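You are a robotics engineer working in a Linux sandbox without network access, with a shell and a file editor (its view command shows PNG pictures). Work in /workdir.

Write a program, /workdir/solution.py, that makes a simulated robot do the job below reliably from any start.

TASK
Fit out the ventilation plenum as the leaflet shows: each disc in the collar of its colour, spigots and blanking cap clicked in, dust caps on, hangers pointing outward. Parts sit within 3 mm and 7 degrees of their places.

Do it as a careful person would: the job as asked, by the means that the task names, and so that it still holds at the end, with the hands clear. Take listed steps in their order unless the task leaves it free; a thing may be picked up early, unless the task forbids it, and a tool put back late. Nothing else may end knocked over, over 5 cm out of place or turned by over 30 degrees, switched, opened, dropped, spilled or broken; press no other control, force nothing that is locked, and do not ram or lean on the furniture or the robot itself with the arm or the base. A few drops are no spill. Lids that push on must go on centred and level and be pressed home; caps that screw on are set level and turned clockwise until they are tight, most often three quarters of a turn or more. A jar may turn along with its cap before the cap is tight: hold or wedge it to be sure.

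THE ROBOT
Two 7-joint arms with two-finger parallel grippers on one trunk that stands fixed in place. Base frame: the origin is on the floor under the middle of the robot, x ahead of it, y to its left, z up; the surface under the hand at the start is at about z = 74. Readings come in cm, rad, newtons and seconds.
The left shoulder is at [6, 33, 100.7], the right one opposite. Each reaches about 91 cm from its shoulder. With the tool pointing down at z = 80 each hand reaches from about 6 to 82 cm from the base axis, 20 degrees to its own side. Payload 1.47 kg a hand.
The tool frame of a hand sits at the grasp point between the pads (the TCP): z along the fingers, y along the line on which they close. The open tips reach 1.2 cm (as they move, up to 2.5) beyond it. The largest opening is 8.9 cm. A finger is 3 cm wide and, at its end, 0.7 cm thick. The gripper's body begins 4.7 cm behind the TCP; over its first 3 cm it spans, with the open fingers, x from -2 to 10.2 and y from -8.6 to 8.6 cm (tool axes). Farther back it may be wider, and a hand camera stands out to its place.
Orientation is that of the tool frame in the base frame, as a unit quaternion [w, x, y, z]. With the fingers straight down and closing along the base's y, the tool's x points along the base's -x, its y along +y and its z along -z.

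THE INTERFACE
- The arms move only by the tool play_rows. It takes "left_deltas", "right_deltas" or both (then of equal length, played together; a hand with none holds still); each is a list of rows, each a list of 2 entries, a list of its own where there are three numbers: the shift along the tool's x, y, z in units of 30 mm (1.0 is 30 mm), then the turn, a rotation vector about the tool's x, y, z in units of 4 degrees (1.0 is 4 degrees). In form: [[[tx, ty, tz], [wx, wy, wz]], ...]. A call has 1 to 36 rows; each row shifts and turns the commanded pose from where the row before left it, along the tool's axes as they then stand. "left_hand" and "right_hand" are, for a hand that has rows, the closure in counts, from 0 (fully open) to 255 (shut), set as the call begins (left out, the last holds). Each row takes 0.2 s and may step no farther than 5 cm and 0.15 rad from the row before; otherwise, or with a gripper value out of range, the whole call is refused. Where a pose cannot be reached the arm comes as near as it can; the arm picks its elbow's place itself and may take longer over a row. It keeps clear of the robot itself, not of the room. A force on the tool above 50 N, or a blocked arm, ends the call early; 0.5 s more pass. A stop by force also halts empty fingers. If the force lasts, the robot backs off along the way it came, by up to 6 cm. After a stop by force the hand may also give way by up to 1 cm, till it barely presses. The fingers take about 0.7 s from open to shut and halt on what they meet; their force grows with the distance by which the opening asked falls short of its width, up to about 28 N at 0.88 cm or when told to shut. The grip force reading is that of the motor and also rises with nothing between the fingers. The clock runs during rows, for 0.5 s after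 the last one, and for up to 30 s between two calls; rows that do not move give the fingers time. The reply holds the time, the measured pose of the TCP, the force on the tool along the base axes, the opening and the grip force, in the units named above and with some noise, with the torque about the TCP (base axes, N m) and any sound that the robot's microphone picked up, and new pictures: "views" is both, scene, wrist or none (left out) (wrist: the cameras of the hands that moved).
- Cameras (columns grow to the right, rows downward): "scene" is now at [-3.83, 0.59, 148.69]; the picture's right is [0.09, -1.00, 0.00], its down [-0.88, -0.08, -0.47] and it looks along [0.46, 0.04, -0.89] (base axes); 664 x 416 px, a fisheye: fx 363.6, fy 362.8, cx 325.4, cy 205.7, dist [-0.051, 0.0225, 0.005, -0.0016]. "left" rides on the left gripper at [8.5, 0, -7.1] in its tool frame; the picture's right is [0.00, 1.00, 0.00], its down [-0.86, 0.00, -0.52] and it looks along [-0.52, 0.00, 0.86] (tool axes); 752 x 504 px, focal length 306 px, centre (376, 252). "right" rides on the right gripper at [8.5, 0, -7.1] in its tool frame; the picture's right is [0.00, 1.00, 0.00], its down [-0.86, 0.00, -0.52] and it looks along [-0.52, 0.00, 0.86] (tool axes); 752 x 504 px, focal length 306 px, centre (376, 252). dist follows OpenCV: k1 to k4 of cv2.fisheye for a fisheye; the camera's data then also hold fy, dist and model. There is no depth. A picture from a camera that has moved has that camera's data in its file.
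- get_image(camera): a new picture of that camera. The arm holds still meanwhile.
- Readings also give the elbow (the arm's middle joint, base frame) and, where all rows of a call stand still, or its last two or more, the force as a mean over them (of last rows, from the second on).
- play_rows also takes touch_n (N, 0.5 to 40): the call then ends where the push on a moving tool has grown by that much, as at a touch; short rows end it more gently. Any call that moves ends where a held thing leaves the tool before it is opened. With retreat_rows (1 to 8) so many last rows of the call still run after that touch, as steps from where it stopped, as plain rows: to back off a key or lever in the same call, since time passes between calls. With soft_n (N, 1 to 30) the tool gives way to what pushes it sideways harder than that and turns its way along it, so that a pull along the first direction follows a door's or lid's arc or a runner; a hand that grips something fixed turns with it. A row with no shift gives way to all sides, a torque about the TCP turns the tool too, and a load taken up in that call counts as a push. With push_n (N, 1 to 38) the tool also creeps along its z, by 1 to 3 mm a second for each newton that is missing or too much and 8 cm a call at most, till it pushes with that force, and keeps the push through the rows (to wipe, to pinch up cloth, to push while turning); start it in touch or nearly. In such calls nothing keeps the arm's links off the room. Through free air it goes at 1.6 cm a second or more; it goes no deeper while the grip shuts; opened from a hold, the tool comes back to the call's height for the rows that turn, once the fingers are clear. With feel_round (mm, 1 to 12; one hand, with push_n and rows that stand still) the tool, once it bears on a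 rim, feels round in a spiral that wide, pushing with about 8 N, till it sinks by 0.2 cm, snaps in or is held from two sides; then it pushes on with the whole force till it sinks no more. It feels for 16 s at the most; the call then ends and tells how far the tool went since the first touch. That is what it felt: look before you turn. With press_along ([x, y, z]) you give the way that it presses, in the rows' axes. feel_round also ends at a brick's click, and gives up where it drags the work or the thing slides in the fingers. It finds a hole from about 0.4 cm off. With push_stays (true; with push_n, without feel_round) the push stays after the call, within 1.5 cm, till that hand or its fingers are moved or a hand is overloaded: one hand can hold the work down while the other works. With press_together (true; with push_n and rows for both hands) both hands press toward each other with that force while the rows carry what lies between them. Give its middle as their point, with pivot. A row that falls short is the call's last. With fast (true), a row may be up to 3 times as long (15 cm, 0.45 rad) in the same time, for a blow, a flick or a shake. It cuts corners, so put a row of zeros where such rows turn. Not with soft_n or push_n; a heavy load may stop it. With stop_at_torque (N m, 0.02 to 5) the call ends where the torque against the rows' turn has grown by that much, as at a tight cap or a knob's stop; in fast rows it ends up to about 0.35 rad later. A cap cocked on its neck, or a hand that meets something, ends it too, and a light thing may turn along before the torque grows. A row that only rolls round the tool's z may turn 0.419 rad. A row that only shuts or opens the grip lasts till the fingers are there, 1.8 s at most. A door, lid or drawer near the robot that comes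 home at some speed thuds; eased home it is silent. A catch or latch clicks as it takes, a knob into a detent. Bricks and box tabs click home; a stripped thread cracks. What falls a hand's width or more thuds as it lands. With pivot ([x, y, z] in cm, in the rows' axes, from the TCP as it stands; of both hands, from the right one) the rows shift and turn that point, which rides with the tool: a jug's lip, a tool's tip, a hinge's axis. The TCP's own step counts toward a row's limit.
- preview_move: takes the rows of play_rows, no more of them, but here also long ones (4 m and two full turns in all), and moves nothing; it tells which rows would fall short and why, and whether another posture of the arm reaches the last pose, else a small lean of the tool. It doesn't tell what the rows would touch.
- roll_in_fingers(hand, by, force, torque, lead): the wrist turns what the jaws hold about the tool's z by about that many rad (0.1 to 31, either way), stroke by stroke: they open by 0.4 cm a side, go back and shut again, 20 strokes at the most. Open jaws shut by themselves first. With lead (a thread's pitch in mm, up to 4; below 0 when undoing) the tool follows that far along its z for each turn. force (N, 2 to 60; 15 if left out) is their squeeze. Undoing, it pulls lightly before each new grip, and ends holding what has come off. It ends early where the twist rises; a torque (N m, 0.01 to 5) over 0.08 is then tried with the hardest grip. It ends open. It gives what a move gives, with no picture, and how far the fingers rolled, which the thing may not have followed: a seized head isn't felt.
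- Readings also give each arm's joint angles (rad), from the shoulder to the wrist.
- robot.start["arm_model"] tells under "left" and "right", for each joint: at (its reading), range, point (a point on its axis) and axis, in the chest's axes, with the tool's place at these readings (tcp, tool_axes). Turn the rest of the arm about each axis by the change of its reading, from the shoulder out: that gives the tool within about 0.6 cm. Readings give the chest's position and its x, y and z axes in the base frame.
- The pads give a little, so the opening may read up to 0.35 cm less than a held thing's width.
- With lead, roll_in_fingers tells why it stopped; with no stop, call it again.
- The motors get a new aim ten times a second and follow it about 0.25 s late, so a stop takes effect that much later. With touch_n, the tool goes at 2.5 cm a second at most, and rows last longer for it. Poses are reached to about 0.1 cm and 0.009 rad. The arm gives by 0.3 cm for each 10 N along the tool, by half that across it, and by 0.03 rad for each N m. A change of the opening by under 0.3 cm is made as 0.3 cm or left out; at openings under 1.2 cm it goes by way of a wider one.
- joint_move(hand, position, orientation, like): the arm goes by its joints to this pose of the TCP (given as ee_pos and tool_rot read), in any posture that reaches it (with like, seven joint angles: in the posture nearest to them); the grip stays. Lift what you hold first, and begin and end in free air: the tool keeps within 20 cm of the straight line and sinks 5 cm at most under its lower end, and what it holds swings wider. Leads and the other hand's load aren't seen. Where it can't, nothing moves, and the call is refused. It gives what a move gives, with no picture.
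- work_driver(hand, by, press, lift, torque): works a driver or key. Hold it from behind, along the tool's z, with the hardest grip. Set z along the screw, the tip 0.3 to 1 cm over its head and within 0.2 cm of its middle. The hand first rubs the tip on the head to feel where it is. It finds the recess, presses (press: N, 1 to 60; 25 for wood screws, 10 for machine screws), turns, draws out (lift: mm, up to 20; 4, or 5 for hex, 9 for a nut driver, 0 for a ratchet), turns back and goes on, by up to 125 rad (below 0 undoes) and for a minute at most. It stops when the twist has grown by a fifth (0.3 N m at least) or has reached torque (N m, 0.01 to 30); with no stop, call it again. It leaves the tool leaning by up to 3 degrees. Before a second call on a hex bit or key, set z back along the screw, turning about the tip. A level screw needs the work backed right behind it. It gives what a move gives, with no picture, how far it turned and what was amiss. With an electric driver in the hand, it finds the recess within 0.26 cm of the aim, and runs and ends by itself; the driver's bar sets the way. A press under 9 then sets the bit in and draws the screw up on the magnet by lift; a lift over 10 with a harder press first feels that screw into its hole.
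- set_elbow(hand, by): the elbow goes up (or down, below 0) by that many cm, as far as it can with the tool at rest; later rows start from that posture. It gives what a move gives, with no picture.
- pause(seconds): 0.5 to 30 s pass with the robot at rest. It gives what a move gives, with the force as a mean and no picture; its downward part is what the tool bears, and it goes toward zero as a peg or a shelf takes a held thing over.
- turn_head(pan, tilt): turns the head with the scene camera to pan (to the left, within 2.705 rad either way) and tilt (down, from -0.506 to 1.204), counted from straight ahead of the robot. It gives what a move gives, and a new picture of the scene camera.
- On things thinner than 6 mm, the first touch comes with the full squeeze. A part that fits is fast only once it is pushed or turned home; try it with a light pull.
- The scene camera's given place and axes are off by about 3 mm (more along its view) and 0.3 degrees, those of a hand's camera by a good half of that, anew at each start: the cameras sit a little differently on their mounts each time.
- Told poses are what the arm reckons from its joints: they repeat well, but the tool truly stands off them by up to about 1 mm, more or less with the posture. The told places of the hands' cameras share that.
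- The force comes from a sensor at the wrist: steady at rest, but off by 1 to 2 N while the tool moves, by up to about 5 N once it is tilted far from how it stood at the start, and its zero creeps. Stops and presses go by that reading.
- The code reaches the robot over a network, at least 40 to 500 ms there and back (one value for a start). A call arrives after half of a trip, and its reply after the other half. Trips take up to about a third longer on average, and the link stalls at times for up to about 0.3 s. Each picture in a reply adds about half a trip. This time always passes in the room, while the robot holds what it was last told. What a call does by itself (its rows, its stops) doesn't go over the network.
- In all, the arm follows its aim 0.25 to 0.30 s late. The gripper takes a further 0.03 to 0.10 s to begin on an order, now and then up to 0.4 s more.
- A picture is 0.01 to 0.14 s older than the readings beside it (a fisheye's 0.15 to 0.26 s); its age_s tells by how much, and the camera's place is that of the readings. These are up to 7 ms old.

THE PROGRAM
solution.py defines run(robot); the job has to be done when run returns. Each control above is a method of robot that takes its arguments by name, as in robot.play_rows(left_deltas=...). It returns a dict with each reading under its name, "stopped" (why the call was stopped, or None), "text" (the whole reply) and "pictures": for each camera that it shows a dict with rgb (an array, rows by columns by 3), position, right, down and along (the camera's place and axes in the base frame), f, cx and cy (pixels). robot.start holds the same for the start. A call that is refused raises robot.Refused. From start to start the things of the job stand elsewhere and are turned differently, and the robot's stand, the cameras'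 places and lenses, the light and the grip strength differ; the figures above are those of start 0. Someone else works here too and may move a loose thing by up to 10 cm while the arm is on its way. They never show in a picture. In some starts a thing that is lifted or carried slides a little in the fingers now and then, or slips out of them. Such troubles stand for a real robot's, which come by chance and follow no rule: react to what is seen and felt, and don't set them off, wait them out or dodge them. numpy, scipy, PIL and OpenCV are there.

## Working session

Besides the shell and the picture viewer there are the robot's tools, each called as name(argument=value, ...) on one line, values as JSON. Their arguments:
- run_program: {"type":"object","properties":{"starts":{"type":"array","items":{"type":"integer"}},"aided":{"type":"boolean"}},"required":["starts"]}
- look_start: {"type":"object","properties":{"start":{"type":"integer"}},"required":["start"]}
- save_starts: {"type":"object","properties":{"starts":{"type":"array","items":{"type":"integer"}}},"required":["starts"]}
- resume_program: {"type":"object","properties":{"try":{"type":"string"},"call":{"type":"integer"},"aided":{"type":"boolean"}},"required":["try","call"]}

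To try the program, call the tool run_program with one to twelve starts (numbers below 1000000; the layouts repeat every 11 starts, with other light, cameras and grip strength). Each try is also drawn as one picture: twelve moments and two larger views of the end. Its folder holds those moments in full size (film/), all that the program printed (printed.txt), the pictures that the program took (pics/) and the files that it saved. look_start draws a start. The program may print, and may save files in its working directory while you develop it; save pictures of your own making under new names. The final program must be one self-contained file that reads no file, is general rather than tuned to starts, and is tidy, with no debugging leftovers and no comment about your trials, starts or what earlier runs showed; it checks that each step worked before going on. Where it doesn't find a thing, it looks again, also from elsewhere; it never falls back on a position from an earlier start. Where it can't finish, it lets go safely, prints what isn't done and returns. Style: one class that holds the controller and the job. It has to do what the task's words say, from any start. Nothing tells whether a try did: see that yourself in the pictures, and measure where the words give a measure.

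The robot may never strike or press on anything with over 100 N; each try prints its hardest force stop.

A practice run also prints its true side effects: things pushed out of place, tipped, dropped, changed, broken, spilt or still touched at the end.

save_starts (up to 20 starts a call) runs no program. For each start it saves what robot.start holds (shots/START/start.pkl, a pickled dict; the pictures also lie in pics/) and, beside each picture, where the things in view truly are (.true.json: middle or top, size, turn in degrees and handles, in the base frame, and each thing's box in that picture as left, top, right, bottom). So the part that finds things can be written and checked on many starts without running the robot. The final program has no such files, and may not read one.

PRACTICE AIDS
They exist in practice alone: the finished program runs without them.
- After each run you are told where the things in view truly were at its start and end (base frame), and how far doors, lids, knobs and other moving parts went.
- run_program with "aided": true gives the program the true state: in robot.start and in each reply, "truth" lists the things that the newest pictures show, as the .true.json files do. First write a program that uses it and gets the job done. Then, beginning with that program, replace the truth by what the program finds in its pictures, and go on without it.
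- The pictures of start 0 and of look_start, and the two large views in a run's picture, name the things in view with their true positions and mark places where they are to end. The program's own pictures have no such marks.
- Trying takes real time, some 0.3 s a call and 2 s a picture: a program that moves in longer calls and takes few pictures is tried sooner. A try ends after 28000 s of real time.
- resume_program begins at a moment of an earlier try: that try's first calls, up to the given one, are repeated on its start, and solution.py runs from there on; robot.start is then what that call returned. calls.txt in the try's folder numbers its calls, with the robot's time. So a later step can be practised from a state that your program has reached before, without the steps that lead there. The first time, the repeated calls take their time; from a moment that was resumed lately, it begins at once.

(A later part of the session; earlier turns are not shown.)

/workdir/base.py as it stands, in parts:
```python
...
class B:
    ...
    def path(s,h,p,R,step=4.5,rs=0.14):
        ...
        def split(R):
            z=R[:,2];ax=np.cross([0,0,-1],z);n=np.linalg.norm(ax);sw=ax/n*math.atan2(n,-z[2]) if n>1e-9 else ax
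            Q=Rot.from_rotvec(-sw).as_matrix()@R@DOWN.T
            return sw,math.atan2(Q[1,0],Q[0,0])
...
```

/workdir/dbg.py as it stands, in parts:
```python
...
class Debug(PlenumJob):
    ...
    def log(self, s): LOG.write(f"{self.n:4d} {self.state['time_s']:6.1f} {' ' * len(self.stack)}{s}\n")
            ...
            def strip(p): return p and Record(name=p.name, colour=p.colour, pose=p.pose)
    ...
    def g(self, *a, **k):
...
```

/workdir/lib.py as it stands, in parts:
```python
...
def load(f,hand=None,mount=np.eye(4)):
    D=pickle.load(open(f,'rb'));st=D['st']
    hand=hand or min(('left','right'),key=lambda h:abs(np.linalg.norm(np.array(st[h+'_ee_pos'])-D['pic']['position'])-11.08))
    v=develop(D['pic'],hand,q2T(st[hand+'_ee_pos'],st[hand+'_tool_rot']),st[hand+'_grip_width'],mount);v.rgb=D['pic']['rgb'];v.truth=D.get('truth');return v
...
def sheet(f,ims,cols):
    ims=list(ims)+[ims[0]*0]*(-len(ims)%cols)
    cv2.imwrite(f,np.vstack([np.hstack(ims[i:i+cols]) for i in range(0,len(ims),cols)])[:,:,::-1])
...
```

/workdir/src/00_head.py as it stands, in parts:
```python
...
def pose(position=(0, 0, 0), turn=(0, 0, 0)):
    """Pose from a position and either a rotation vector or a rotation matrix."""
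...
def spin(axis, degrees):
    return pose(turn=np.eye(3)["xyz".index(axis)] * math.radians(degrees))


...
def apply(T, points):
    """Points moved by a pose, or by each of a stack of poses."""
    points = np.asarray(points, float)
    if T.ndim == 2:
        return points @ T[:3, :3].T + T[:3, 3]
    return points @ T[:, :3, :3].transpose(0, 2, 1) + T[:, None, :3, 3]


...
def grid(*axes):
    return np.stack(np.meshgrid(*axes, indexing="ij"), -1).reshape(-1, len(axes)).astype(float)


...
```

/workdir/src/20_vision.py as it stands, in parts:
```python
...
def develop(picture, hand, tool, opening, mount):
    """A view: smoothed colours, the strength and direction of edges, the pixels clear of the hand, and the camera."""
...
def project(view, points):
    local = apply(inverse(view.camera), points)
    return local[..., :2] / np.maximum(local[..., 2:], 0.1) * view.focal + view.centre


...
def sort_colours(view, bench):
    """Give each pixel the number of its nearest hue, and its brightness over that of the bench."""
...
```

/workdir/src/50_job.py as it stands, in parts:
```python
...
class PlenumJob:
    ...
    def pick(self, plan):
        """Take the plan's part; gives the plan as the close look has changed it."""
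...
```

run_program(starts=[4,5], aided=true)

```text
start 4: the program ran to its end; ended at 594 s after 286 calls; force stops 0; side effects: none; picture: runs/007_start4/film.png
truly, at the start (base frame, cm): green restrictor disc middle [32.7, -8.5, 75.1], turned -67.0 degrees; red dust cap middle [29.8, 6.6, 75.6], turned -136.0 degrees; blue restrictor disc middle [63.8, 20.3, 75.1], turned -116.0 degrees; red dust cap middle [44.4, -16.5, 75.6], turned 161.0 degrees; yellow restrictor disc middle [55.9, 29.4, 75.1], turned -88.0 degrees; red dust cap middle [41.3, 29.3, 75.6], turned -105.0 degrees; purple restrictor disc middle [71.1, 39.8, 75.1], turned -153.0 degrees; red dust cap middle [49.3, 48.9, 75.6], turned -20.0 degrees; orange restrictor disc middle [64.6, 11.3, 75.1], turned -164.0 degrees; red dust cap middle [35.3, -33.1, 75.6], turned -5.0 degrees; hanger bracket middle [67.1, -27.6, 74.2], turned 127.0 degrees; hanger bracket middle [36.1, -22.7, 74.2], turned 80.0 degrees; duct spigot middle [44.9, 39.2, 76.7], turned 47.0 degrees; black blanking cap middle [35.5, 57.3, 75.6], turned -95.0 degrees; duct spigot middle [34.5, 44.0, 76.7], turned 179.0 degrees; duct spigot middle [31.5, 17.8, 76.7], turned 50.0 degrees
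truly, at the end (base frame, cm): red dust cap middle [52.1, 17.5, 87.8], turned 90.0 degrees; red dust cap middle [43.8, 9.0, 87.8], turned -90.0 degrees; red dust cap middle [43.8, 17.4, 87.8], turned 90.0 degrees; red dust cap middle [52.0, 0.4, 87.8], turned -91.0 degrees; red dust cap middle [43.8, 0.6, 87.8], turned 90.0 degrees; hanger bracket middle [47.5, -6.5, 81.2], turned -90.0 degrees; hanger bracket middle [47.5, 24.5, 81.2], turned 90.0 degrees; duct spigot middle [52.1, 17.5, 84.6], turned 107.0 degrees; black blanking cap middle [52.0, 9.0, 83.5], turned 90.0 degrees; duct spigot middle [43.8, 17.5, 84.6], turned -138.0 degrees; duct spigot middle [43.8, 0.5, 84.6], turned -27.0 degrees; duct spigot middle [43.8, 9.0, 84.6], turned 157.0 degrees; duct spigot middle [52.0, 0.5, 84.6], turned 58.0 degrees
The plenum is fitted out.
t 593.8 calls 286 cpu 31 MB 151

start 5: the program ran to its end; ended at 644 s after 338 calls; force stops 0; side effects: none; picture: runs/007_start5/film.png
truly, at the start (base frame, cm): green restrictor disc middle [57.1, -27.5, 75.1], turned -21.0 degrees; red dust cap middle [41.8, 17.5, 75.6], turned -3.0 degrees; blue restrictor disc middle [46.0, 44.2, 75.1], turned -35.0 degrees; red dust cap middle [56.1, -12.5, 75.6], turned -28.0 degrees; yellow restrictor disc middle [70.7, 30.1, 75.1], turned -123.0 degrees; red dust cap middle [44.8, 26.2, 75.6], turned 77.0 degrees; purple restrictor disc middle [69.6, 51.6, 75.1], turned -112.0 degrees; red dust cap middle [57.6, 30.8, 75.6], turned 166.0 degrees; orange restrictor disc middle [77.2, -13.5, 75.1], turned 125.0 degrees; red dust cap middle [47.2, -43.8, 75.6], turned 2.0 degrees; hanger bracket middle [66.3, -28.4, 74.5], turned -41.0 degrees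; hanger bracket middle [47.6, -29.2, 74.2], turned -132.0 degrees; duct spigot middle [44.6, 58.7, 76.7], turned -150.0 degrees; black blanking cap middle [56.4, 39.9, 75.6], turned -30.0 degrees; duct spigot middle [59.3, 61.0, 76.7], turned -2.0 degrees; duct spigot middle [74.2, 20.2, 76.7], turned 172.0 degrees
truly, at the end (base frame, cm): red dust cap middle [53.8, 9.0, 87.8], turned 90.0 degrees; red dust cap middle [62.1, 0.5, 87.8], turned -90.0 degrees; red dust cap middle [53.8, 17.5, 87.8], turned -90.0 degrees; red dust cap middle [62.1, 17.4, 87.8], turned -90.0 degrees; red dust cap middle [53.8, 0.5, 87.8], turned 90.0 degrees; hanger bracket middle [57.6, -6.5, 81.2], turned -90.0 degrees; hanger bracket middle [57.5, 24.5, 81.2], turned 90.0 degrees; duct spigot middle [53.8, 17.5, 84.6], turned -122.0 degrees; black blanking cap middle [62.0, 9.0, 83.5], turned -90.0 degrees; duct spigot middle [62.1, 17.5, 84.6], turned 42.0 degrees; duct spigot middle [62.1, 0.5, 84.6], turned 127.0 degrees; duct spigot middle [53.8, 9.0, 84.6], turned 168.0 degrees; duct spigot middle [53.8, 0.5, 84.6], turned 58.0 degrees
blanking cap: the part left the fingers
blanking cap: the fingers missed the part
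The plenum is fitted out.
t 643.9 calls 338 cpu 32 MB 151
```

```bash
cd /workdir && ls runs | tail -3 && sed -n 1,150p runs/007_start5/log.txt | cut -c1-230
```

```text
006_start0
007_start4
007_start5
   0    0.0 find_workplace()
   0    0.0  park()
   1    3.6   . play right=[14] > r [ 31.01 -38.02 110.92] F[-0.2, 0.2, 0.2] w8.88 q[ 0.1 -0.8 -0.2  2.2 -0.1  1.6 -0.1] 
   1    3.6  park()
   2    4.8   . play right=[2] > r [ 31.01 -38.01 110.99] F[0.3, -0.1, 0.1] w8.88 q[ 0.1 -0.7 -0.2  2.2 -0.1  1.6 -0.1] 
   3    8.3  . play left=[13] left_hand=0 > l [ 69.37  12.2  107.81] F[-0.1, 0.1, 0.0] w8.88 q[ 0.8  0.3 -0.5  1.5  0.2  0.9 -0.1] 
   4    8.3  . get_ camera=left > l [ 69.37  12.2  107.81] F[-0.1, 0.1, 0.0] w8.88 
   5   10.4  . play left=[4] left_hand=0 > l [ 55.12   9.65 107.09] F[0.2, -0.1, 0.3] w8.88 q[ 0.9  0.  -0.5  1.8  0.   1.  -0. ] 
   6   10.4  . get_ camera=left > l [ 55.12   9.65 107.09] F[0.2, -0.1, 0.3] w8.88 
   7   12.7  . play left=[5] left_hand=0 > l [ 32.23   8.   107.4 ] F[-0.4, -0.4, 0.2] w8.88 q[ 1.  -0.6 -0.2  2.4 -0.2  1.1  0.1] 
   8   12.7  . get_ camera=left > l [ 32.23   8.   107.4 ] F[-0.4, -0.4, 0.2] w8.88 
   8   12.7  park()
   9   15.3   . play left=[6] > l [ 30.97  37.98 111.04] F[0.1, -0.3, 0.2] w8.88 q[ 0.6 -0.9 -0.4  2.2 -0.3  1.7  0.3] 
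  10   17.3   . join  > l [ 31.05  38.01 111.01] F[-0.3, -0.2, 0.0] w8.88 
  11   20.1  . play right=[9] right_hand=0 > r [ 69.34 -12.23 107.82] F[0.3, 0.0, 0.3] w8.88 q[ 0.3  0.3  0.1  1.5 -0.   0.9  0. ] 
  12   20.1  . get_ camera=right > r [ 69.34 -12.23 107.82] F[0.3, 0.0, 0.3] w8.88 
  13   22.2  . play right=[4] right_hand=0 > r [ 55.16  -9.49 107.23] F[0.5, -0.3, 0.0] w8.88 q[ 0.3  0.   0.1  1.8 -0.   1.1  0. ] 
  14   22.2  . get_ camera=right > r [ 55.16  -9.49 107.23] F[0.5, -0.3, 0.0] w8.88 
  15   24.7  . play right=[5] right_hand=0 > r [ 32.2   -8.12 107.28] F[0.1, -0.2, 0.0] w8.88 q[ 0.5 -0.6  0.2  2.4  0.1  1.1 -0.1] 
  16   24.7  . get_ camera=right > r [ 32.2   -8.12 107.28] F[0.1, -0.2, 0.0] w8.88 
  17   28.7  . play right=[8] right_hand=0 > r [ 56.44  10.03 105.12] F[-0.4, 0.2, 0.7] w8.88 q[ 0.7  0.8  0.4  0.8 -0.7  1.7  1.6] 
  18   28.7  . get_ camera=right > r [ 56.44  10.03 105.12] F[-0.4, 0.2, 0.7] w8.88 
  19   31.7  . play right=[9] right_hand=0 > r [ 75.3  -33.02 107.31] F[-0.1, 0.0, -0.2] w8.88 q[-0.2  0.7  0.4  0.9 -0.3  1.3  0.1] 
  20   31.7  . get_ camera=right > r [ 75.3  -33.02 107.31] F[-0.1, 0.0, -0.2] w8.88 
  21   34.4  . play right=[6] right_hand=0 > r [ 47.39 -33.28 107.07] F[0.2, 0.1, 0.1] w8.88 q[-0.5 -0.5  0.4  2.2  0.2  1.1 -0.2] 
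  22   34.4  . get_ camera=right > r [ 47.39 -33.28 107.07] F[0.2, 0.1, 0.1] w8.88 
  22   34.4  park()
  23   36.5   . play right=[4] > r [ 31.02 -37.99 111.07] F[0.0, 0.4, -0.3] w8.88 q[-0.5 -0.8  0.2  2.2  0.1  1.6 -0.4] 
  24   39.1  . play left=[8] left_hand=0 > l [ 59.41  11.54 104.87] F[0.0, 0.2, 0.3] w8.88 q[-0.   0.4  0.7  1.4 -0.5  1.4  1.6] 
  25   39.1  . get_ camera=left > l [ 59.41  11.54 104.87] F[0.0, 0.2, 0.3] w8.88 
  26   42.4  . play left=[10] left_hand=0 > l [ 75.04  52.59 107.15] F[-0.2, -0.3, 0.2] w8.88 q[-0.4  0.9  0.5  0.6 -0.4  1.5  0.1] 
  27   42.4  . get_ camera=left > l [ 75.04  52.59 107.15] F[-0.2, -0.3, 0.2] w8.88 
  28   45.1  . play left=[6] left_hand=0 > l [ 46.53  53.59 107.14] F[0.1, 0.2, -0.5] w8.88 q[-1.1 -0.3  0.5  2.1  0.2  1.1 -0.2] 
  29   45.1  . get_ camera=left > l [ 46.53  53.59 107.14] F[0.1, 0.2, -0.5] w8.88 
  29   45.1  take_stock([14], arr(600, 370))
  29   45.1  = take_stock: None cpu 11.2
  29   45.1  parts orange disc (77.21,-13.62,74.01 y11 t0.0); yellow disc (70.75,29.97,74.00 y-3 t0.0); green disc (57.17,-27.57,73.98 y40 t0.0); blue disc (46.12,43.98,73.97 y23 t0.0); purple disc (69.74,51.44,74.00 y8 t0.0); red
  29   45.1 = find_workplace: None cpu 15.3
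  29   45.1 fixtures (57.62,8.88,74.01 y-0 t0.0) (81.16,14.68,74.10 y-5 t0.0) (66.29,-17.61,74.00 y-0 t0.0)
  29   45.1 do_step(hanger)
  29   45.1  plan([2])
  29   45.1  = plan: plan(5.3 right grey hanger (50.77,-25.68,74.18 y-133 t71.4) -> (57.62,22.73,76.96 y90 t0.0) seat w4.0 lean 24) cpu 0.1
  29   45.1  pick(plan(5.3 right grey hanger (50.77,-25.68,74.18 y-133 t71.4) -> (57.62,22.73,76.96 y90 t0.0) seat w4.0 lean 24))
  29   45.1   park()
  30   60.9    . play left=[5] > l [ 31.03  37.94 111.03] F[0.2, 0.0, -0.2] w8.88 q[-0.8 -0.8  0.4  2.2  0.3  1.7 -0.5] 
  31   62.6    . join  > l [ 31.    37.99 111.  ] F[-0.1, 0.1, 0.2] w8.88 
  32   66.5   . play right=[15] right_hand=99 > r [ 44.44 -32.79  86.78] F[0.1, 0.4, 0.3] w5.4 q[-1.  -0.4  0.9  2.6  1.   0.8  1.4] 
  32   66.5   locate(grey hanger (50.77,-25.68,74.18 y-133 t71.4))
  33   66.5    . get_ camera=right > r [ 44.44 -32.79  86.78] F[0.1, 0.4, 0.3] w5.4 
  33   66.5    fit (50.67,-25.78,74.18 y-133 t71.4) -> (50.55,-25.91,74.15 y-132 t70.2) sup 0.75
  33   66.5   TRUE err [-0.05 -0.07 -0.02] yaw -0.4 tilt 70.2/71
  34   68.7   . play right=[4] > r [ 45.37 -31.75  82.29] F[0.2, -0.2, 0.0] w5.4 q[-1.  -0.1  1.   2.6  1.   0.5  1.4] 
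  35   72.0   . play right=[12] touch_n=6 > r [ 45.3  -31.82  77.26] F[0.5, 0.3, 0.3] w5.4 
  36   73.8   . play right=[1] right_hand=254 > r [ 45.29 -31.81  77.26] F[-0.1, 0.1, 0.7] w4.0 
  36   73.8  = pick: plan(4.0 right grey hanger (50.55,-25.91,74.15 y-132 t70.2) -> (57.62,22.73,76.96 y90 t0.0) seat w4.0 lean 23) cpu 0.2
  36   73.8  insert(grey hanger (57.62,22.73,76.96 y90 t0.0), (57.62,22.73,76.96 y90 t0.0))
  36   73.8   line_up((57.62,22.73,76.96 y90 t0.0))
  37   78.7    . play right=[20] > r [57.59 22.51 93.28] F[0.4, 0.1, -0.8] w4.0 q[ 0.1  1.   1.   1.4 -0.2  0.5 -0.9] 
  38   78.7    . get_ camera=right > r [57.59 22.51 93.28] F[0.4, 0.1, -0.8] w4.0 
  38   78.7    measure_held(rec)
  38   78.7     fit (57.60,23.07,83.10 y90 t0.3) -> (57.60,23.06,82.91 y90 t0.3) sup 0.56
  38   78.7    in_hand [-7.25 -0.    7.43] TRUE err [-0.   -0.06 -1.83] yaw -0.1 tilt 0.3/4
  38   78.7    fit (57.62,8.88,74.01 y-0 t0.0) -> (57.63,8.93,74.01 y-0 t0.0) sup 0.68
  38   78.7   = line_up: (57.64,22.28,87.33 y90 t133.0) cpu 0.2
  38   78.7   enter((57.64,22.28,87.33 y90 t133.0))
  39   80.7    . play right=[3] > r [57.63 22.25 93.23] F[0.4, 0.2, -1.2] w4.0 q[ 0.1  1.   1.   1.4 -0.2  0.5 -0.9] 
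  40   84.3    . play right=[14] touch_n=4 > r [57.63 22.21 87.05] F[0.4, 0.1, -0.7] w4.0 
  40   84.3   = enter: True cpu 0.0
  41   86.4   . play right=[6] push_n=5 > r [57.65 22.31 85.88] F[0.2, 0.6, 1.7] w4.0 
  41   86.4   let_go()
  42   87.7    . play right=[1] right_hand=99 > r [57.65 22.24 85.74] F[0.4, 0.2, 0.1] w5.48 
  43   89.2    . play right=[3] > r [57.66 22.22 95.79] F[0.4, 0.3, 0.0] w5.48 q[ 0.1  1.   1.   1.4 -0.2  0.6 -0.9] 
  43   89.2   = let_go: grey hanger (57.66,22.75,75.51 y90 t0.3) cpu 0.0
  44   89.2   . get_ camera=right > r [57.66 22.22 95.79] F[0.4, 0.3, 0.0] w5.48 
  44   89.2   sits(grey hanger (57.62,22.73,76.96 y90 t0.0), [1])
  44   89.2    fit (57.62,22.73,76.96 y90 t0.0) -> (57.61,22.64,76.90 y90 t0.2) sup 0.55
  44   89.2   = sits: True cpu 0.0
  44   89.2   TRUE err [ 0.12 -0.27  0.01] yaw -0.0 tilt 0.0/1
  44   89.2  plan([1])
  44   89.2  = plan: plan(3.8 right grey hanger (62.69,-25.39,74.83 y-42 t75.8) -> (46.00,-27.38,74.21 y-90 t71.3) VIA w4.0 lean 16) cpu 1.4
  44   89.2  pick(plan(3.8 right grey hanger (62.69,-25.39,74.83 y-42 t75.8) -> (46.00,-27.38,74.21 y-90 t71.3) VIA w4.0 lean 16))
  44   89.2   park()
  45   94.8    . play right=[13] > r [ 30.87 -37.93 110.88] F[0.2, 0.3, 0.2] w5.48 q[-2.4  0.9  2.6  2.2 -0.4  1.8  0.4] 
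  46   99.5    . join  > r [ 30.99 -38.03 110.97] F[0.3, 0.0, 0.2] w5.48 
  47  102.8   . play right=[12] right_hand=99 > r [ 68.4  -30.29  87.65] F[0.8, -0.2, 0.4] w5.48 q[-0.   0.8  0.   1.1  0.2  1.5 -2.5] 
  47  102.8   locate(grey hanger (62.69,-25.39,74.83 y-42 t75.8))
  48  102.8    . get_ camera=right > r [ 68.4  -30.29  87.65] F[0.8, -0.2, 0.4] w5.48 
  48  102.8    fit (62.69,-25.39,74.83 y-42 t75.8) -> (62.63,-25.34,74.96 y-38 t75.7) sup 0.77
  48  102.8   TRUE err [-0.26  0.14  0.06] yaw 3.0 tilt 75.7/75
  49  104.9   . play right=[4] > r [ 66.18 -28.48  82.31] F[0.4, 0.2, -0.6] w5.48 q[-0.   0.8  0.   1.3  0.2  1.3 -2.5] 
  50  107.9   . play right=[11] touch_n=6 > r [ 66.28 -28.46  77.43] F[0.3, 0.3, 0.5] w5.48 
  51  109.7   . play right=[1] right_hand=254 > r [ 66.29 -28.47  77.47] F[0.0, 0.6, 0.8] w4.0 
  51  109.7  = pick: plan(2.1 right grey hanger (62.63,-25.34,74.96 y-38 t75.7) -> (46.00,-27.38,74.21 y-90 t71.3) VIA w4.0 lean 16) cpu 0.2
  51  109.7  set_down((46.00,-27.38,74.21 y-90 t71.3))
  52  112.4   . play right=[8] > r [ 45.94 -31.89  84.52] F[0.4, 0.3, -1.2] w4.0 q[-0.  -0.  -0.   2.5  0.3  0.7 -1.8] 
  53  112.4   . get_ camera=right > r [ 45.94 -31.89  84.52] F[0.4, 0.3, -1.2] w4.0 
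  53  112.4   measure_held(rec)
  53  112.4    fit (45.98,-27.85,81.60 y-90 t76.3) -> (45.99,-27.85,81.53 y-90 t76.2) sup 0.64
  53  112.4   in_hand [3.37 0.01 3.72] TRUE err [-0.05 -0.34 -0.41] yaw 2.2 tilt 76.2/71
  54  114.2   . play right=[2] > r [ 46.05 -31.09  81.54] F[0.4, 0.3, -0.7] w4.0 q[ 0.   0.  -0.   2.5  0.2  0.6 -1.7] 
  55  117.3   . play right=[11] touch_n=4 > r [ 45.96 -31.18  77.52] F[-0.1, 0.0, -0.2] w4.0 stopped in row 11 (right hand): the force on the tool changed by as much as was asked; the commanded pose now lies on the row's line, as 
  55  117.3   let_go()
  56  118.5    . play right=[1] right_hand=99 > r [ 45.97 -31.18  77.53] F[-0.1, 0.1, 0.0] w5.45 
  57  119.9    . play right=[3] > r [ 45.9  -31.17  87.57] F[-0.6, 0.1, 0.2] w5.45 q[ 0.  -0.1 -0.   2.4  0.2  0.8 -1.7] 
  57  119.9   = let_go: grey hanger (45.96,-27.41,74.20 y-90 t71.3) cpu 0.0
  57  119.9  plan([1])
  57  119.9  = plan: plan(1.3 right grey hanger (46.00,-27.38,74.21 y-90 t71.3) -> (57.61,-4.97,76.96 y-90 t0.0) seat w4.0 lean 34) cpu 0.0
  57  119.9  pick(plan(1.3 right grey hanger (46.00,-27.38,74.21 y-90 t71.3) -> (57.61,-4.97,76.96 y-90 t0.0) seat w4.0 lean 34))
  58  121.5   . play right=[3] right_hand=99 > r [ 46.07 -37.67  86.38] F[0.4, -0.4, 0.1] w5.45 q[-0.2  0.1 -0.2  2.3  0.6  1.1 -2.4] 
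  58  121.5   locate(grey hanger (46.00,-27.38,74.21 y-90 t71.3))
  59  121.5    . get_ camera=right > r [ 46.07 -37.67  86.38] F[0.4, -0.4, 0.1] w5.45 
  59  121.5    fit (46.00,-26.78,74.21 y-90 t71.3) -> (46.01,-26.80,73.94 y-87 t68.7) sup 0.49
  59  121.5   TRUE err [ 0.07 -0.01 -0.12] yaw 2.9 tilt 68.7/71
  60  123.7   . play right=[4] > r [ 46.07 -34.85  82.01] F[0.3, 0.4, -0.3] w5.45 q[-0.1  0.2 -0.2  2.3  0.8  1.  -2.5] 
  61  126.7   . play right=[11] touch_n=6 > r [ 45.98 -34.81  77.17] F[0.4, 0.0, 0.0] w5.45 
  62  128.7   . play right=[1] right_hand=254 > r [ 45.97 -34.81  77.18] F[0.2, 0.0, 0.0] w4.0 
  62  128.7  = pick: plan(1.1 right grey hanger (46.01,-26.80,73.94 y-87 t68.7) -> (57.61,-4.97,76.96 y-90 t0.0) seat w4.0 lean 37) cpu 0.2
  62  128.7  insert(grey hanger (57.61,-4.97,76.96 y-90 t0.0), (57.61,-4.97,76.96 y-90 t0.0))
  62  128.7   line_up((57.61,-4.97,76.96 y-90 t0.0))
  63  131.5    . play right=[10] > r [57.64 -4.79 93.21] F[-0.7, 0.3, -1.1] w4.0 q[ 0.7  0.8 -0.1  1.1 -0.4  1.7 -0.9] 
  64  131.5    . get_ camera=right > r [57.64 -4.79 93.21] F[-0.7, 0.3, -1.1] w4.0 
  64  131.5    measure_held(rec)
  64  131.5     fit (57.63,-5.13,84.52 y-90 t0.1) -> (57.64,-5.09,84.52 y-90 t0.1) sup 0.58
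  64  131.5    in_hand [4.34 0.   7.54] TRUE err [ 0.13 -0.29 -0.23] yaw 0.8 tilt 0.1/2
  64  131.5    fit (57.62,8.88,74.01 y-0 t0.0) -> (57.62,8.89,74.01 y-0 t0.0) sup 0.86
  64  131.5   = line_up: (57.61,-4.67,85.65 y90 t148.2) cpu 0.2
  64  131.5   enter((57.61,-4.67,85.65 y90 t148.2))
  65  133.7    . play right=[3] > r [57.53 -4.73 91.6 ] F[-0.4, 0.1, -1.5] w4.0 q[ 0.7  0.8 -0.1  1.1 -0.4  1.6 -0.9] 
  66  136.1    . play right=[14] touch_n=4 > r [57.63 -4.66 89.08] F[-0.1, 0.6, 0.5] w4.0 stopped in row 8 (right hand): the force on the tool changed by as much as was asked; the commanded pose now lies on the row's line, as far 
  67  137.4    . play right=[9] touch_n=8 > r [57.63 -4.66 89.08] F[-0.1, 0.1, 0.5] w4.0 stopped in row 3 (right hand): the force on the tool changed by as much as was asked; the commanded pose now lies on the row's line, as far a
  68  145.2    . play right=[6] push_n=10 feel_round=5 > r [57.68 -4.9  85.5 ] F[-0.3, 0.3, 1.3] w4.0 the right tool went since the first touch: [0.04, -0.24, -3.58] | stopped in row 6 (right hand): it sank and bears again, or is 
  69  146.2    . play right=[1] touch_n=6 > r [57.69 -4.89 85.5 ] F[-1.1, 0.0, 3.1] w4.0 
  69  146.2   = enter: True cpu 0.1
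  70  148.3   . play right=[6] push_n=5 > r [57.68 -4.88 85.49] F[-1.7, -0.5, 4.8] w4.0 
  70  148.3   let_go()
  71  150.4    . play right=[1] right_hand=99 > r [57.68 -4.89 85.49] F[-0.5, 0.3, 0.5] w5.45 
  72  151.8    . play right=[3] > r [57.64 -5.02 95.28] F[0.0, 0.4, 0.1] w5.45 q[ 0.7  0.8 -0.   1.  -0.4  1.7 -0.9] 
  72  151.8   = let_go: grey hanger (57.60,-5.31,76.80 y-89 t1.1) cpu 0.0
  73  151.8   . get_ camera=right > r [57.64 -5.02 95.28] F[0.0, 0.4, 0.1] w5.45 
  73  151.8   sits(grey hanger (57.61,-4.97,76.96 y-90 t0.0), [1])
  73  151.8    fit (57.61,-4.97,76.96 y-90 t0.0) -> (57.64,-5.09,76.87 y-90 t0.1) sup 0.49
  73  151.8   = sits: True cpu 0.0
  73  151.8   TRUE err [0.01 0.03 0.01] yaw -0.0 tilt 0.0/2
  73  151.8 do_step(disc)
  73  151.8  plan([5])
  73  151.8  = plan: plan(0.4 left yellow disc (70.75,29.97,74.00 y-3 t0.0) -> (53.83,17.37,81.51 y-30 t0.0) seat w1.2 lean 0) cpu 0.4
  73  151.8  pick(plan(0.4 left yellow disc (70.75,29.97,74.00 y-3 t0.0) -> (53.83,17.37,81.51 y-30 t0.0) seat w1.2 lean 0))
  73  151.8   park()
  74  155.3    . play right=[9] > r [ 31.04 -37.99 110.91] F[0.4, 0.7, -0.4] w5.45 q[ 0.3 -0.8 -0.3  2.2 -0.2  1.7  0.1] 
  75  158.0   . play left=[9] left_hand=182 > l [70.8  29.92 87.15] F[0.0, 0.2, -0.1] w2.48 q[-0.   0.7  0.1  1.3 -0.1  1.1  0. ] 
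```

View /workdir/runs/007_start5/film.png

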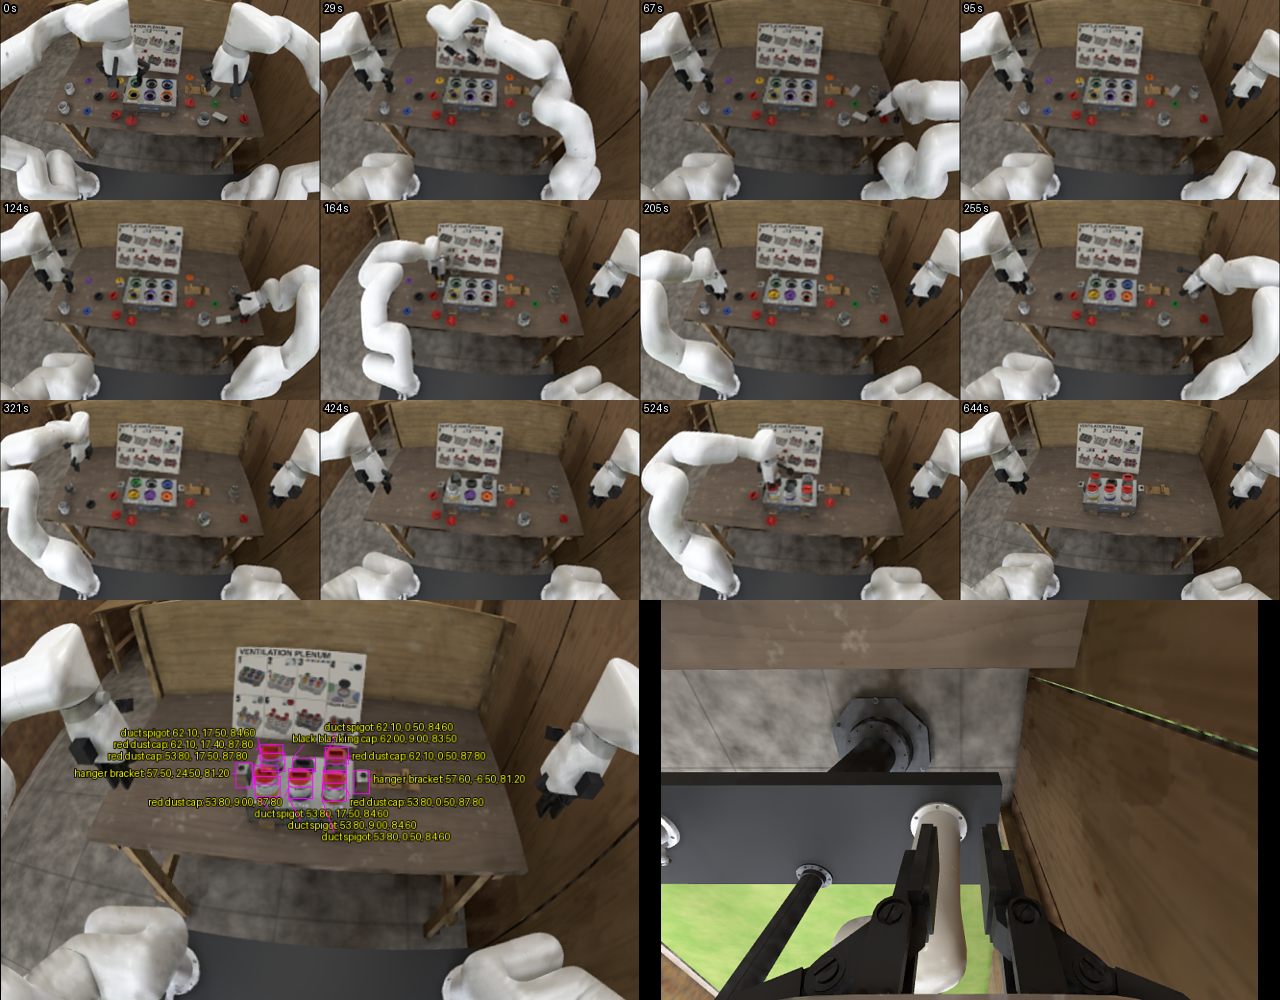

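```bash
cd /workdir && cat > sm.py <<'E'
import sys,re
for d in sys.argv[1:]:
    print('==',d);line=''
    for l in open(d+'/log.txt'):
        s=l[12:].strip();n=l[:4].strip()
        if s.startswith('pick('):
            print(line);m=re.search(r'plan\((\S+) (\w)\w+ (\w+ [\w ]+?) \((\S+?),(\S+?),.*-> \((\S+?),(\S+?),.*\) (\w+) w(\S+) lean (\d+)',s);g=m.groups();line=f"{n} {g[1]} {g[2]} c{g[0]} ({float(g[3]):.0f},{float(g[4]):.0f}) {g[7] if g[7]=='VIA' else ''} L{g[9]}"
        elif s.startswith('fit'): line+=' s'+s.split('sup ')[1][1:]
        elif 'TRUE err' in s:
            m=re.search(r'TRUE err \[(.*)\] yaw (\S+) tilt (\S+)',s);e=[round(float(x)*10,1) for x in m.group(1).split()];line+=f" {'H' if 'in_hand' in s else 'E'}{e}".replace(', ',',')+(f'y{m.group(2)}' if 'spig' not in line else '')+(f't{m.group(3)}' if m.group(3) not in('0.0/0',) else '')
        elif s.startswith('!!'): line+=' '+s[:90]
        elif 'feel_round' in s: line+=' FEEL'+(re.search(r'touch: (\[.*?\])',s) or [0,''])[1]
        elif 'push_n=3' in s: line+=' P'+('!' if 'snap' in s else '?')
        elif s.startswith(('look_around','search_bench','put_aside','is_fast','recover','= is_fast')): line+=' '+s[:30]
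        elif 'limit at' in s or 'REFUSED' in s or 'blocked' in s: line+=' <<'+s[-100:]+'>>'
    print(line)
E
python3 sm.py runs/007_start4 runs/007_start5; grep -n -A45 'do_step(blanking' runs/007_start5/log.txt | cut -c1-250
```

```text
== runs/007_start4

29 r grey hanger c1.7 (70,-31)  L35 s.62 E[1.7,-2.4,-0.1]y-0.9t71.2/71 s.49 H[-0.4,-1.0,0.1]y0.1t0.1/0 s.84 s.55 E[-0.2,1.5,0.7]y0.0t0.0/2
44 l grey hanger c2.5 (35,-27)  L33 s.64 E[-0.3,-1.4,-1.6]y-0.8t67.3/71 s.57 H[0.2,1.9,-2.2]y0.2t0.1/3 s.82 FEEL[-0.09, 0.2, -3.61] s.55 E[-0.2,-1.5,0.7]y0.0t0.0/2
61 l green disc c0.3 (33,-9)  L0 s.60 E[0.4,-0.4,0.5]y-5.3 s.47 H[-1.8,1.7,-2.5]y-5.0t0.1/0 s.84 s.53 E[-0.4,0.8,0.7]y-6.0
75 l blue disc c0.0 (64,20)  L0 s.79 E[0.0,-0.3,0.3]y-0.1 s.43 H[-2.6,1.3,-3.9]y-0.2t0.5/0 s.78 s.71 E[-0.4,0.2,0.7]y0.0
89 l purple disc c0.1 (71,40)  L0 s.71 E[-0.7,-0.4,-0.1]y1.2 s.53 H[-1.6,-0.2,-1.6]y0.8t0.4/1 s.85 s.51 E[-0.2,0.0,0.7]y2.0
103 l orange disc c0.2 (64,11)  L0 s.57 E[-0.8,0.5,0.4]y7.2 s.41 H[-0.0,0.5,0.5]y7.1t0.4/1 s.82 s.39 E[-2.2,1.2,0.7]y7.0
116 l yellow disc c0.2 (56,29)  L0 s.77 E[0.3,-0.1,0.4]y0.4 s.44 H[-2.0,2.0,-4.3]y-0.0t0.2/0 s.83 s.74 E[-1.2,-0.2,0.7]y3.0
130 l black blanking cap c1.0 (35,57)  L0 s.59 E[-0.8,-0.0,0.8]y-1.1 s.60 H[-0.0,-0.1,-0.1]y-0.0t5.3/0 s.83 P! s.63 E[-0.4,0.0,0.7]y0.0
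143 l grey spigot c0.3 (45,39)  L0 s.69 E[-0.2,0.0,1.0] s.72 H[-0.6,0.1,-0.8]t0.3/0 s.74 P! s.67 E[-0.4,-0.2,0.7]
156 l grey spigot c0.1 (64,-2)  L0 s.66 E[123.1,-197.7,-77.9] s.73 H[-1.1,-168.9,47.9]t0.4/0 s.76 P! s.69 E[-0.4,-169.8,0.7]
169 r grey spigot c0.5 (44,-38)  L0 s.67 E[-81.0,-557.1,-78.4] s.74 H[-83.5,-85.5,48.2]t0.1/0 s.83 P! s.70 E[-83.2,-85.0,0.7]
183 r grey spigot c0.9 (31,18)  L0 s.68 E[-1.0,-0.6,0.5] s.70 H[-1.6,1.5,-1.5]t0.3/0 s.76 P! s.70 E[-1.2,0.2,0.7]
197 l grey spigot c0.9 (34,44)  L0 s.72 E[-0.5,0.5,0.9] s.71 H[-0.5,-0.3,0.6]t0.4/1 s.79 P! s.70 E[-1.2,-0.2,0.7]
211 l red dust cap c0.4 (30,7)  L0 s.78 E[-1.3,-0.2,1.2]y-0.2 s.70 H[0.6,1.3,-0.9]y0.2t0.1/1 s.80 s.74 E[-1.4,-0.2,0.2]y0.0
224 l red dust cap c0.5 (49,49)  L0 s.73 E[-0.5,-0.2,1.1]y-0.5 s.68 H[-0.2,1.5,-0.9]y0.2t0.4/1 s.80 FEEL[-0.09, 0.06, -0.86] s.77 E[-0.4,1.2,0.2]y1.0
240 r red dust cap c0.6 (44,-16)  L0 s.78 E[-0.8,0.3,0.9]y-0.5 s.68 H[0.1,-1.3,-1.4]y0.1t0.1/0 s.87 s.67 E[-1.2,0.0,0.2]y0.0
255 r red dust cap c1.2 (35,-33)  L0 s.77 E[-0.7,0.1,0.8]y-0.6 s.66 H[-0.6,-2.3,-1.1]y0.3t0.3/0 s.85 s.74 E[-1.2,-0.8,0.2]y0.0
270 l red dust cap c1.5 (41,29)  L10 s.77 E[-0.4,-1.0,1.1]y-1.4 s.69 H[0.3,2.0,-0.6]y-0.0t0.3/0 s.83 s.74 E[-1.2,0.8,0.2]y0.0
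== runs/007_start5

29 r grey hanger c5.3 (51,-26)  L24 s.75 E[-0.5,-0.7,-0.2]y-0.4t70.2/71 s.56 H[-0.0,-0.6,-18.3]y-0.1t0.3/4 s.68 s.55 E[1.2,-2.7,0.1]y-0.0t0.0/1
44 r grey hanger c3.8 (63,-25) VIA L16 s.77 E[-2.6,1.4,0.6]y3.0t75.7/75 s.64 H[-0.5,-3.4,-4.1]y2.2t76.2/71
57 r grey hanger c1.3 (46,-27)  L34 s.49 E[0.7,-0.1,-1.2]y2.9t68.7/71 s.58 H[1.3,-2.9,-2.3]y0.8t0.1/2 s.86 FEEL[0.04, -0.24, -3.58] s.49 E[0.1,0.3,0.1]y-0.0t0.0/2
73 l yellow disc c0.4 (71,30)  L0 s.72 E[0.7,-1.2,-0.1]y0.1 s.50 H[-2.4,0.8,-3.1]y-0.0t0.2/0 s.88 s.74 E[1.3,-1.3,0.1]y5.0
88 l purple disc c0.1 (70,51)  L0 s.72 E[0.8,-1.4,-0.1]y-0.6 s.32 H[1.4,-0.2,-0.0]y0.1t0.4/1 s.86 s.72 E[1.2,-0.1,0.1]y-0.0
101 l blue disc c0.2 (46,44)  L0 s.70 E[0.6,-1.5,-0.4]y-0.9 s.42 H[0.6,-0.2,-0.8]y-1.0t0.5/1 s.83 s.68 E[1.0,-1.0,0.1]y-1.0
114 r orange disc c1.0 (77,-14)  L10 s.55 E[0.1,-1.4,-0.0]y7.1 s.49 H[-1.2,-1.6,-3.8]y6.8t0.2/0 s.86 s.39 E[-0.8,-0.9,0.1]y10.0
129 r green disc c2.3 (57,-28)  L20 s.59 E[0.6,-0.9,-0.3]y5.9 s.55 H[0.4,-0.5,-1.3]y4.0t0.1/0 s.79 s.56 E[0.1,-1.4,0.1]y4.0
142 l black blanking cap c0.7 (56,40)  L0 s.66 E[-0.2,-0.7,0.2]y-0.1 !! line_up: RuntimeError('the part left the fingers') !! insert: RuntimeError('the part left the fingers') look_around([56.41 39.39 86.1 
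157 l black blanking cap c0.7 (57,40)  L0 s.68 E[0.2,-0.3,-0.1]y1.4 !! pick: RuntimeError('the fingers missed the part') look_around([56.71 39.62 75.6 
170 l black blanking cap c0.8 (50,43)  L0 s.72 E[-0.0,-0.7,-0.1]y0.2 s.68 H[0.4,0.1,-1.5]y-0.1t0.3/0 s.81 P! s.72 E[1.0,-1.2,0.1]y-0.0
183 l grey spigot c0.3 (59,61)  L0 s.71 E[0.3,-0.5,0.2] s.72 H[-0.1,-0.7,-1.4]t0.1/0 s.76 P! s.68 E[0.1,-1.4,0.1]
196 l grey spigot c0.0 (45,59)  L0 s.73 E[-0.1,-1.1,-0.1] s.69 H[0.8,-1.0,-0.2]t0.4/0 s.76 P! s.72 E[0.3,-1.3,0.1]
209 l grey spigot c0.4 (74,20)  L10 s.71 E[0.7,-1.1,0.1] s.65 H[-0.8,-0.4,-2.1]t0.5/0 s.79 P! s.78 E[1.0,-1.0,0.1]
222 r grey spigot c0.4 (65,-41)  L0 s.68 E[29.7,-411.5,-78.9] s.70 H[2.2,-87.5,41.9]t0.8/0 s.81 P! s.67 E[0.2,-86.1,0.1]
236 r grey spigot c0.2 (45,-19)  L0 s.72 E[-172.2,-199.1,-78.6] s.73 H[-82.0,-0.9,58.1]t0.2/0 s.79 P! s.72 E[-81.8,-0.9,0.1]
249 r red dust cap c0.4 (47,-44)  L0 s.74 E[-0.7,-0.5,0.6]y0.3 s.71 H[0.5,-1.9,-1.3]y0.2t0.1/0 s.86 s.71 E[0.2,-0.9,-0.4]y-0.0
262 l red dust cap c1.2 (45,26)  L0 s.76 E[1.2,-1.7,0.4]y0.0 s.67 H[-0.0,0.5,-1.5]y0.3t0.2/0 s.85 FEEL[-0.01, -0.01, -0.82] s.71 E[0.3,-1.3,-0.4]y-0.0
279 l red dust cap c2.1 (42,17)  L0 s.77 E[1.1,-0.2,0.5]y0.9 s.74 H[0.3,0.5,-1.3]y-0.2t0.2/0 s.87 FEEL[-0.11, 0.06, -0.82] s.75 E[0.2,-1.1,-0.4]y-0.0
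295 r red dust cap c4.2 (56,-13)  L30 s.61 E[-1.5,-0.6,0.6]y0.3 s.69 H[0.5,1.6,-1.6]y-0.1t0.2/1 s.85 s.74 E[-0.0,-1.0,-0.4]y-0.0
309 l red dust cap c2.4 (58,31) VIA L15 s.62 E[0.4,-2.1,0.4]y0.2 s.47 H[0.6,1.3,-0.3]y-0.1t14.7/0
321 l red dust cap c0.7 (43,-7)  L0 s.78 E[-0.2,-2.3,0.4]y0.5 s.58 H[0.7,0.6,-0.5]y0.2t0.1/0 s.82 s.75 E[0.1,-0.4,-0.4]y-0.0
327: 142  276.6 do_step(blanking cap)
328- 142  276.6  plan([1])
329- 142  276.6  = plan: plan(0.7 left black blanking cap (56.45,39.79,74.03 y149 t0.0) -> (62.10,8.88,81.91 y90 t0.0) seat w0.8 lean 0) cpu 0.0
330- 142  276.6  pick(plan(0.7 left black blanking cap (56.45,39.79,74.03 y149 t0.0) -> (62.10,8.88,81.91 y90 t0.0) seat w0.8 lean 0))
331- 142  276.6   park()
332- 143  280.4    . play right=[12] > r [ 30.84 -37.82 110.91] F[0.0, 0.5, -0.2] w2.52 q[ 0.5 -0.9 -0.4  2.2 -0.3  1.7  0.2] 
333- 144  282.2    . join  > r [ 31.04 -37.94 111.03] F[-0.1, 0.3, 0.3] w2.52 
334- 145  284.9   . play left=[9] left_hand=194 > l [56.45 39.73 88.15] F[-0.2, -0.1, -0.3] w2.12 q[ 0.1  0.2 -0.2  2.   0.1  0.9 -0.7] 
335- 145  284.9   locate(black blanking cap (56.45,39.79,74.03 y149 t0.0))
336- 146  284.9    . get_ camera=left > l [56.45 39.73 88.15] F[-0.2, -0.1, -0.3] w2.12 
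337- 146  284.9    fit (56.35,39.79,74.03 y149 t0.0) -> (56.38,39.83,74.02 y150 t0.0) sup 0.66
338- 146  284.9   TRUE err [-0.02 -0.07  0.02] yaw -0.1 tilt 0.0/0
339- 147  286.8   . play left=[3] > l [56.36 39.82 83.19] F[0.3, -0.2, 0.0] w2.12 q[ 0.   0.3 -0.2  2.1  0.1  0.8 -0.7] 
340- 148  290.1   . play left=[12] touch_n=6 > l [56.41 39.84 78.15] F[-0.1, 0.0, -0.2] w2.12 
341- 149  291.3   . play left=[1] left_hand=254 > l [56.41 39.83 78.13] F[0.0, 0.1, -0.5] w0.8 
342- 149  291.3  = pick: plan(0.1 left black blanking cap (56.38,39.83,74.02 y150 t0.0) -> (62.10,8.88,81.91 y90 t0.0) seat w0.8 lean 0) cpu 0.2
343- 149  291.3  insert(black blanking cap (62.10,8.88,81.91 y90 t0.0), (62.10,8.88,81.91 y90 t0.0))
344- 149  291.3   line_up((62.10,8.88,81.91 y90 t0.0))
345- 150  292.7    . play left=[10] > l [56.41 39.39 86.1 ] F[-0.5, 0.2, -0.5] w0.0 q[ 0.   0.3 -0.2  2.   0.1  0.9 -0.7] stopped in row 4 (left hand): the held thing left the tool; the commanded pose is now the measured one
346- 150  292.7   !! line_up: RuntimeError('the part left the fingers')
347- 150  292.7  !! insert: RuntimeError('the part left the fingers')
348- 150  292.7  look_around([56.41 39.39 86.1 ])
349- 151  294.2   . play left=[3] > l [56.34 39.37 97.48] F[0.2, -0.2, -0.3] w0.0 q[ 0.1  0.1 -0.2  1.9  0.   1.2 -0.7] 
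350- 152  296.2   . play left=[5] left_hand=0 > l [58.08 36.2  99.51] F[0.1, -0.4, -0.1] w8.88 q[-0.   0.1 -0.1  1.9  0.3  1.1 -1.4] 
351- 153  296.2   . get_ camera=left > l [58.08 36.2  99.51] F[0.1, -0.4, -0.1] w8.88 
352- 154  298.8   . play left=[6] left_hand=0 > l [59.95 39.89 99.54] F[-0.1, -0.5, -0.5] w8.88 q[ 0.   0.  -0.2  2.   0.   0.8 -0. ] 
353- 155  298.8   . get_ camera=left > l [59.95 39.89 99.54] F[-0.1, -0.5, -0.5] w8.88 
354- 156  301.2   . play left=[6] left_hand=0 > l [57.21 42.8  99.47] F[0.2, 0.0, -0.4] w8.88 q[ 0.1  0.1 -0.2  1.9 -0.3  1.1  1.4] 
355- 157  301.2   . get_ camera=left > l [57.21 42.8  99.47] F[0.2, 0.0, -0.4] w8.88 
356- 157  301.2   take_stock([3], arr(600, 370))
357- 157  301.2   parts red dust cap (41.82,17.39,74.02 y-3 t0.0); red dust cap (56.10,-12.60,74.02 y151 t0.0); red dust cap (44.86,26.07,74.01 y77 t0.0); red dust cap (47.19,-43.85,74.03 y2 t0.0); grey spigot (59.44,60.90,74.05 y1 t0.0); grey spigot
358- 157  301.2  plan([1])
359- 157  301.2  = plan: plan(0.7 left black blanking cap (56.71,39.62,74.00 y149 t0.0) -> (62.10,8.88,81.91 y90 t0.0) seat w0.8 lean 0) cpu 0.0
360- 157  301.2  pick(plan(0.7 left black blanking cap (56.71,39.62,74.00 y149 t0.0) -> (62.10,8.88,81.91 y90 t0.0) seat w0.8 lean 0))
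361- 158  305.2   . play left=[12] left_hand=194 > l [56.65 39.69 88.22] F[-0.1, 0.0, 0.1] w2.16 q[-0.   0.2 -0.1  2.   0.   0.9 -0.7] 
362- 158  305.2   locate(black blanking cap (56.71,39.62,74.00 y149 t0.0))
363- 159  305.2    . get_ camera=left > l [56.65 39.69 88.22] F[-0.1, 0.0, 0.1] w2.16 
364- 159  305.2    fit (56.61,39.72,74.00 y149 t0.0) -> (56.62,39.67,73.99 y149 t0.0) sup 0.68
365- 159  305.2   TRUE err [ 0.02 -0.03 -0.01] yaw 1.4 tilt 0.0/0
366- 160  307.0   . play left=[3] > l [56.67 39.74 83.11] F[0.4, 0.1, -0.1] w2.16 q[-0.   0.3 -0.1  2.1  0.   0.8 -0.7] 
367- 161  310.3   . play left=[12] touch_n=6 > l [56.5  39.61 78.02] F[0.4, -0.2, -0.1] w2.16 
368- 162  311.5   . play left=[1] left_hand=254 > l [56.63 39.61 78.02] F[0.2, -0.2, -0.4] w0.0 
369- 163  312.8   . play left=[1] left_hand=194 > l [56.63 39.61 78.02] F[0.2, 0.1, -0.1] w2.08 
370- 163  312.8  !! pick: RuntimeError('the fingers missed the part')
371- 163  312.8  look_around([56.71 39.62 75.6 ])
372- 164  314.7   . play left=[5] > l [56.46 39.58 97.4 ] F[0.1, -0.3, 0.0] w2.08 q[-0.   0.1 -0.1  1.9  0.   1.1 -0.7] 
```

```bash
cd /workdir && export OMP_NUM_THREADS=1 OPENBLAS_NUM_THREADS=1 && cat >> lib.py <<'E'
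def metas(d):
    out=[];f=open(d+'/meta.pkl','rb')
    while True:
        try: out.append(pickle.load(f))
        except EOFError: return out
def mview(d,m):
    fs=sorted(glob.glob(f"{d}/pics/*_{m['hand']}.png"));f=[x for x in fs if int(os.path.basename(x).split('_')[0])==m['n']-m.get('n0',0)][0]
    pic=dict(m['pic'],rgb=cv2.imread(f)[:,:,::-1].copy());v=develop(pic,m['hand'],m['tool'],m['opening'],m['mounts'][m['hand']]);v.rgb=pic['rgb'];v.truth=m['truth']
    if m['hand'] in m['levels']: sort_colours(v,m['levels'][m['hand']])
    return v
def topview(v,T,r=3.2,S=50):
    g=(grid(np.arange(2*r*S),np.arange(2*r*S))/S-r)[:,::-1];P=apply(T,np.column_stack([g[:,0],-g[:,1],np.zeros(len(g))]));n=int(2*r*S)
    return cv2.remap(v.rgb,project(v,P).reshape(n,n,2).astype(np.float32),None,cv2.INTER_CUBIC)
E
ls runs/007_start4/pics | head -12; cat > u1.py <<'E'
from lib import *
ims=[]
for d in ['runs/007_start4','runs/007_start5']:
    row=[]
    for m in metas(d):
        if m['stack'][-1]=='locate':
            c=m['tool'][:3,3];t=min(m['truth'],key=lambda t:np.linalg.norm(np.array(t['centre'])[:2]-c[:2]))
            if 'disc' in t['name']:
                v=mview(d,m);row.append((t['name'],topview(v,pose(t['centre'])@pose((0,0,-.7))@spin('z',t['yaw']),S=40)))
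    ims+=[i for _,i in sorted(row,key=lambda x:x[0])];print([n for n,_ in sorted(row,key=lambda x:x[0])])
sheet('v/a.png',ims,5)
E
python3 u1.py
```

```text
000_left.json
000_left.png
000_right.json
000_right.png
000_scene.json
000_scene.png
005_left.json
005_left.png
008_left.json
008_left.png
010_left.json
010_left.pngTraceback (most recent call last):
  File "/workdir/u1.py", line 9, in <module>
    v=mview(d,m);row.append((t['name'],topview(v,pose(t['centre'])@pose((0,0,-.7))@spin('z',t['yaw']),S=40)))
  File "/workdir/lib.py", line 34, in mview
    fs=sorted(glob.glob(f"{d}/pics/*_{m['hand']}.png"));f=[x for x in fs if int(os.path.basename(x).split('_')[0])==m['n']-m.get('n0',0)][0]
                                                          ~~~~~~~~~~~~~~~~~~~~~~~~~~~~~~~~~~~~~~~~~~~~~~~~~~~~~~~~~~~~~~~~~~~~~~~~~~~~~~~^^^
IndexError: list index out of range
```

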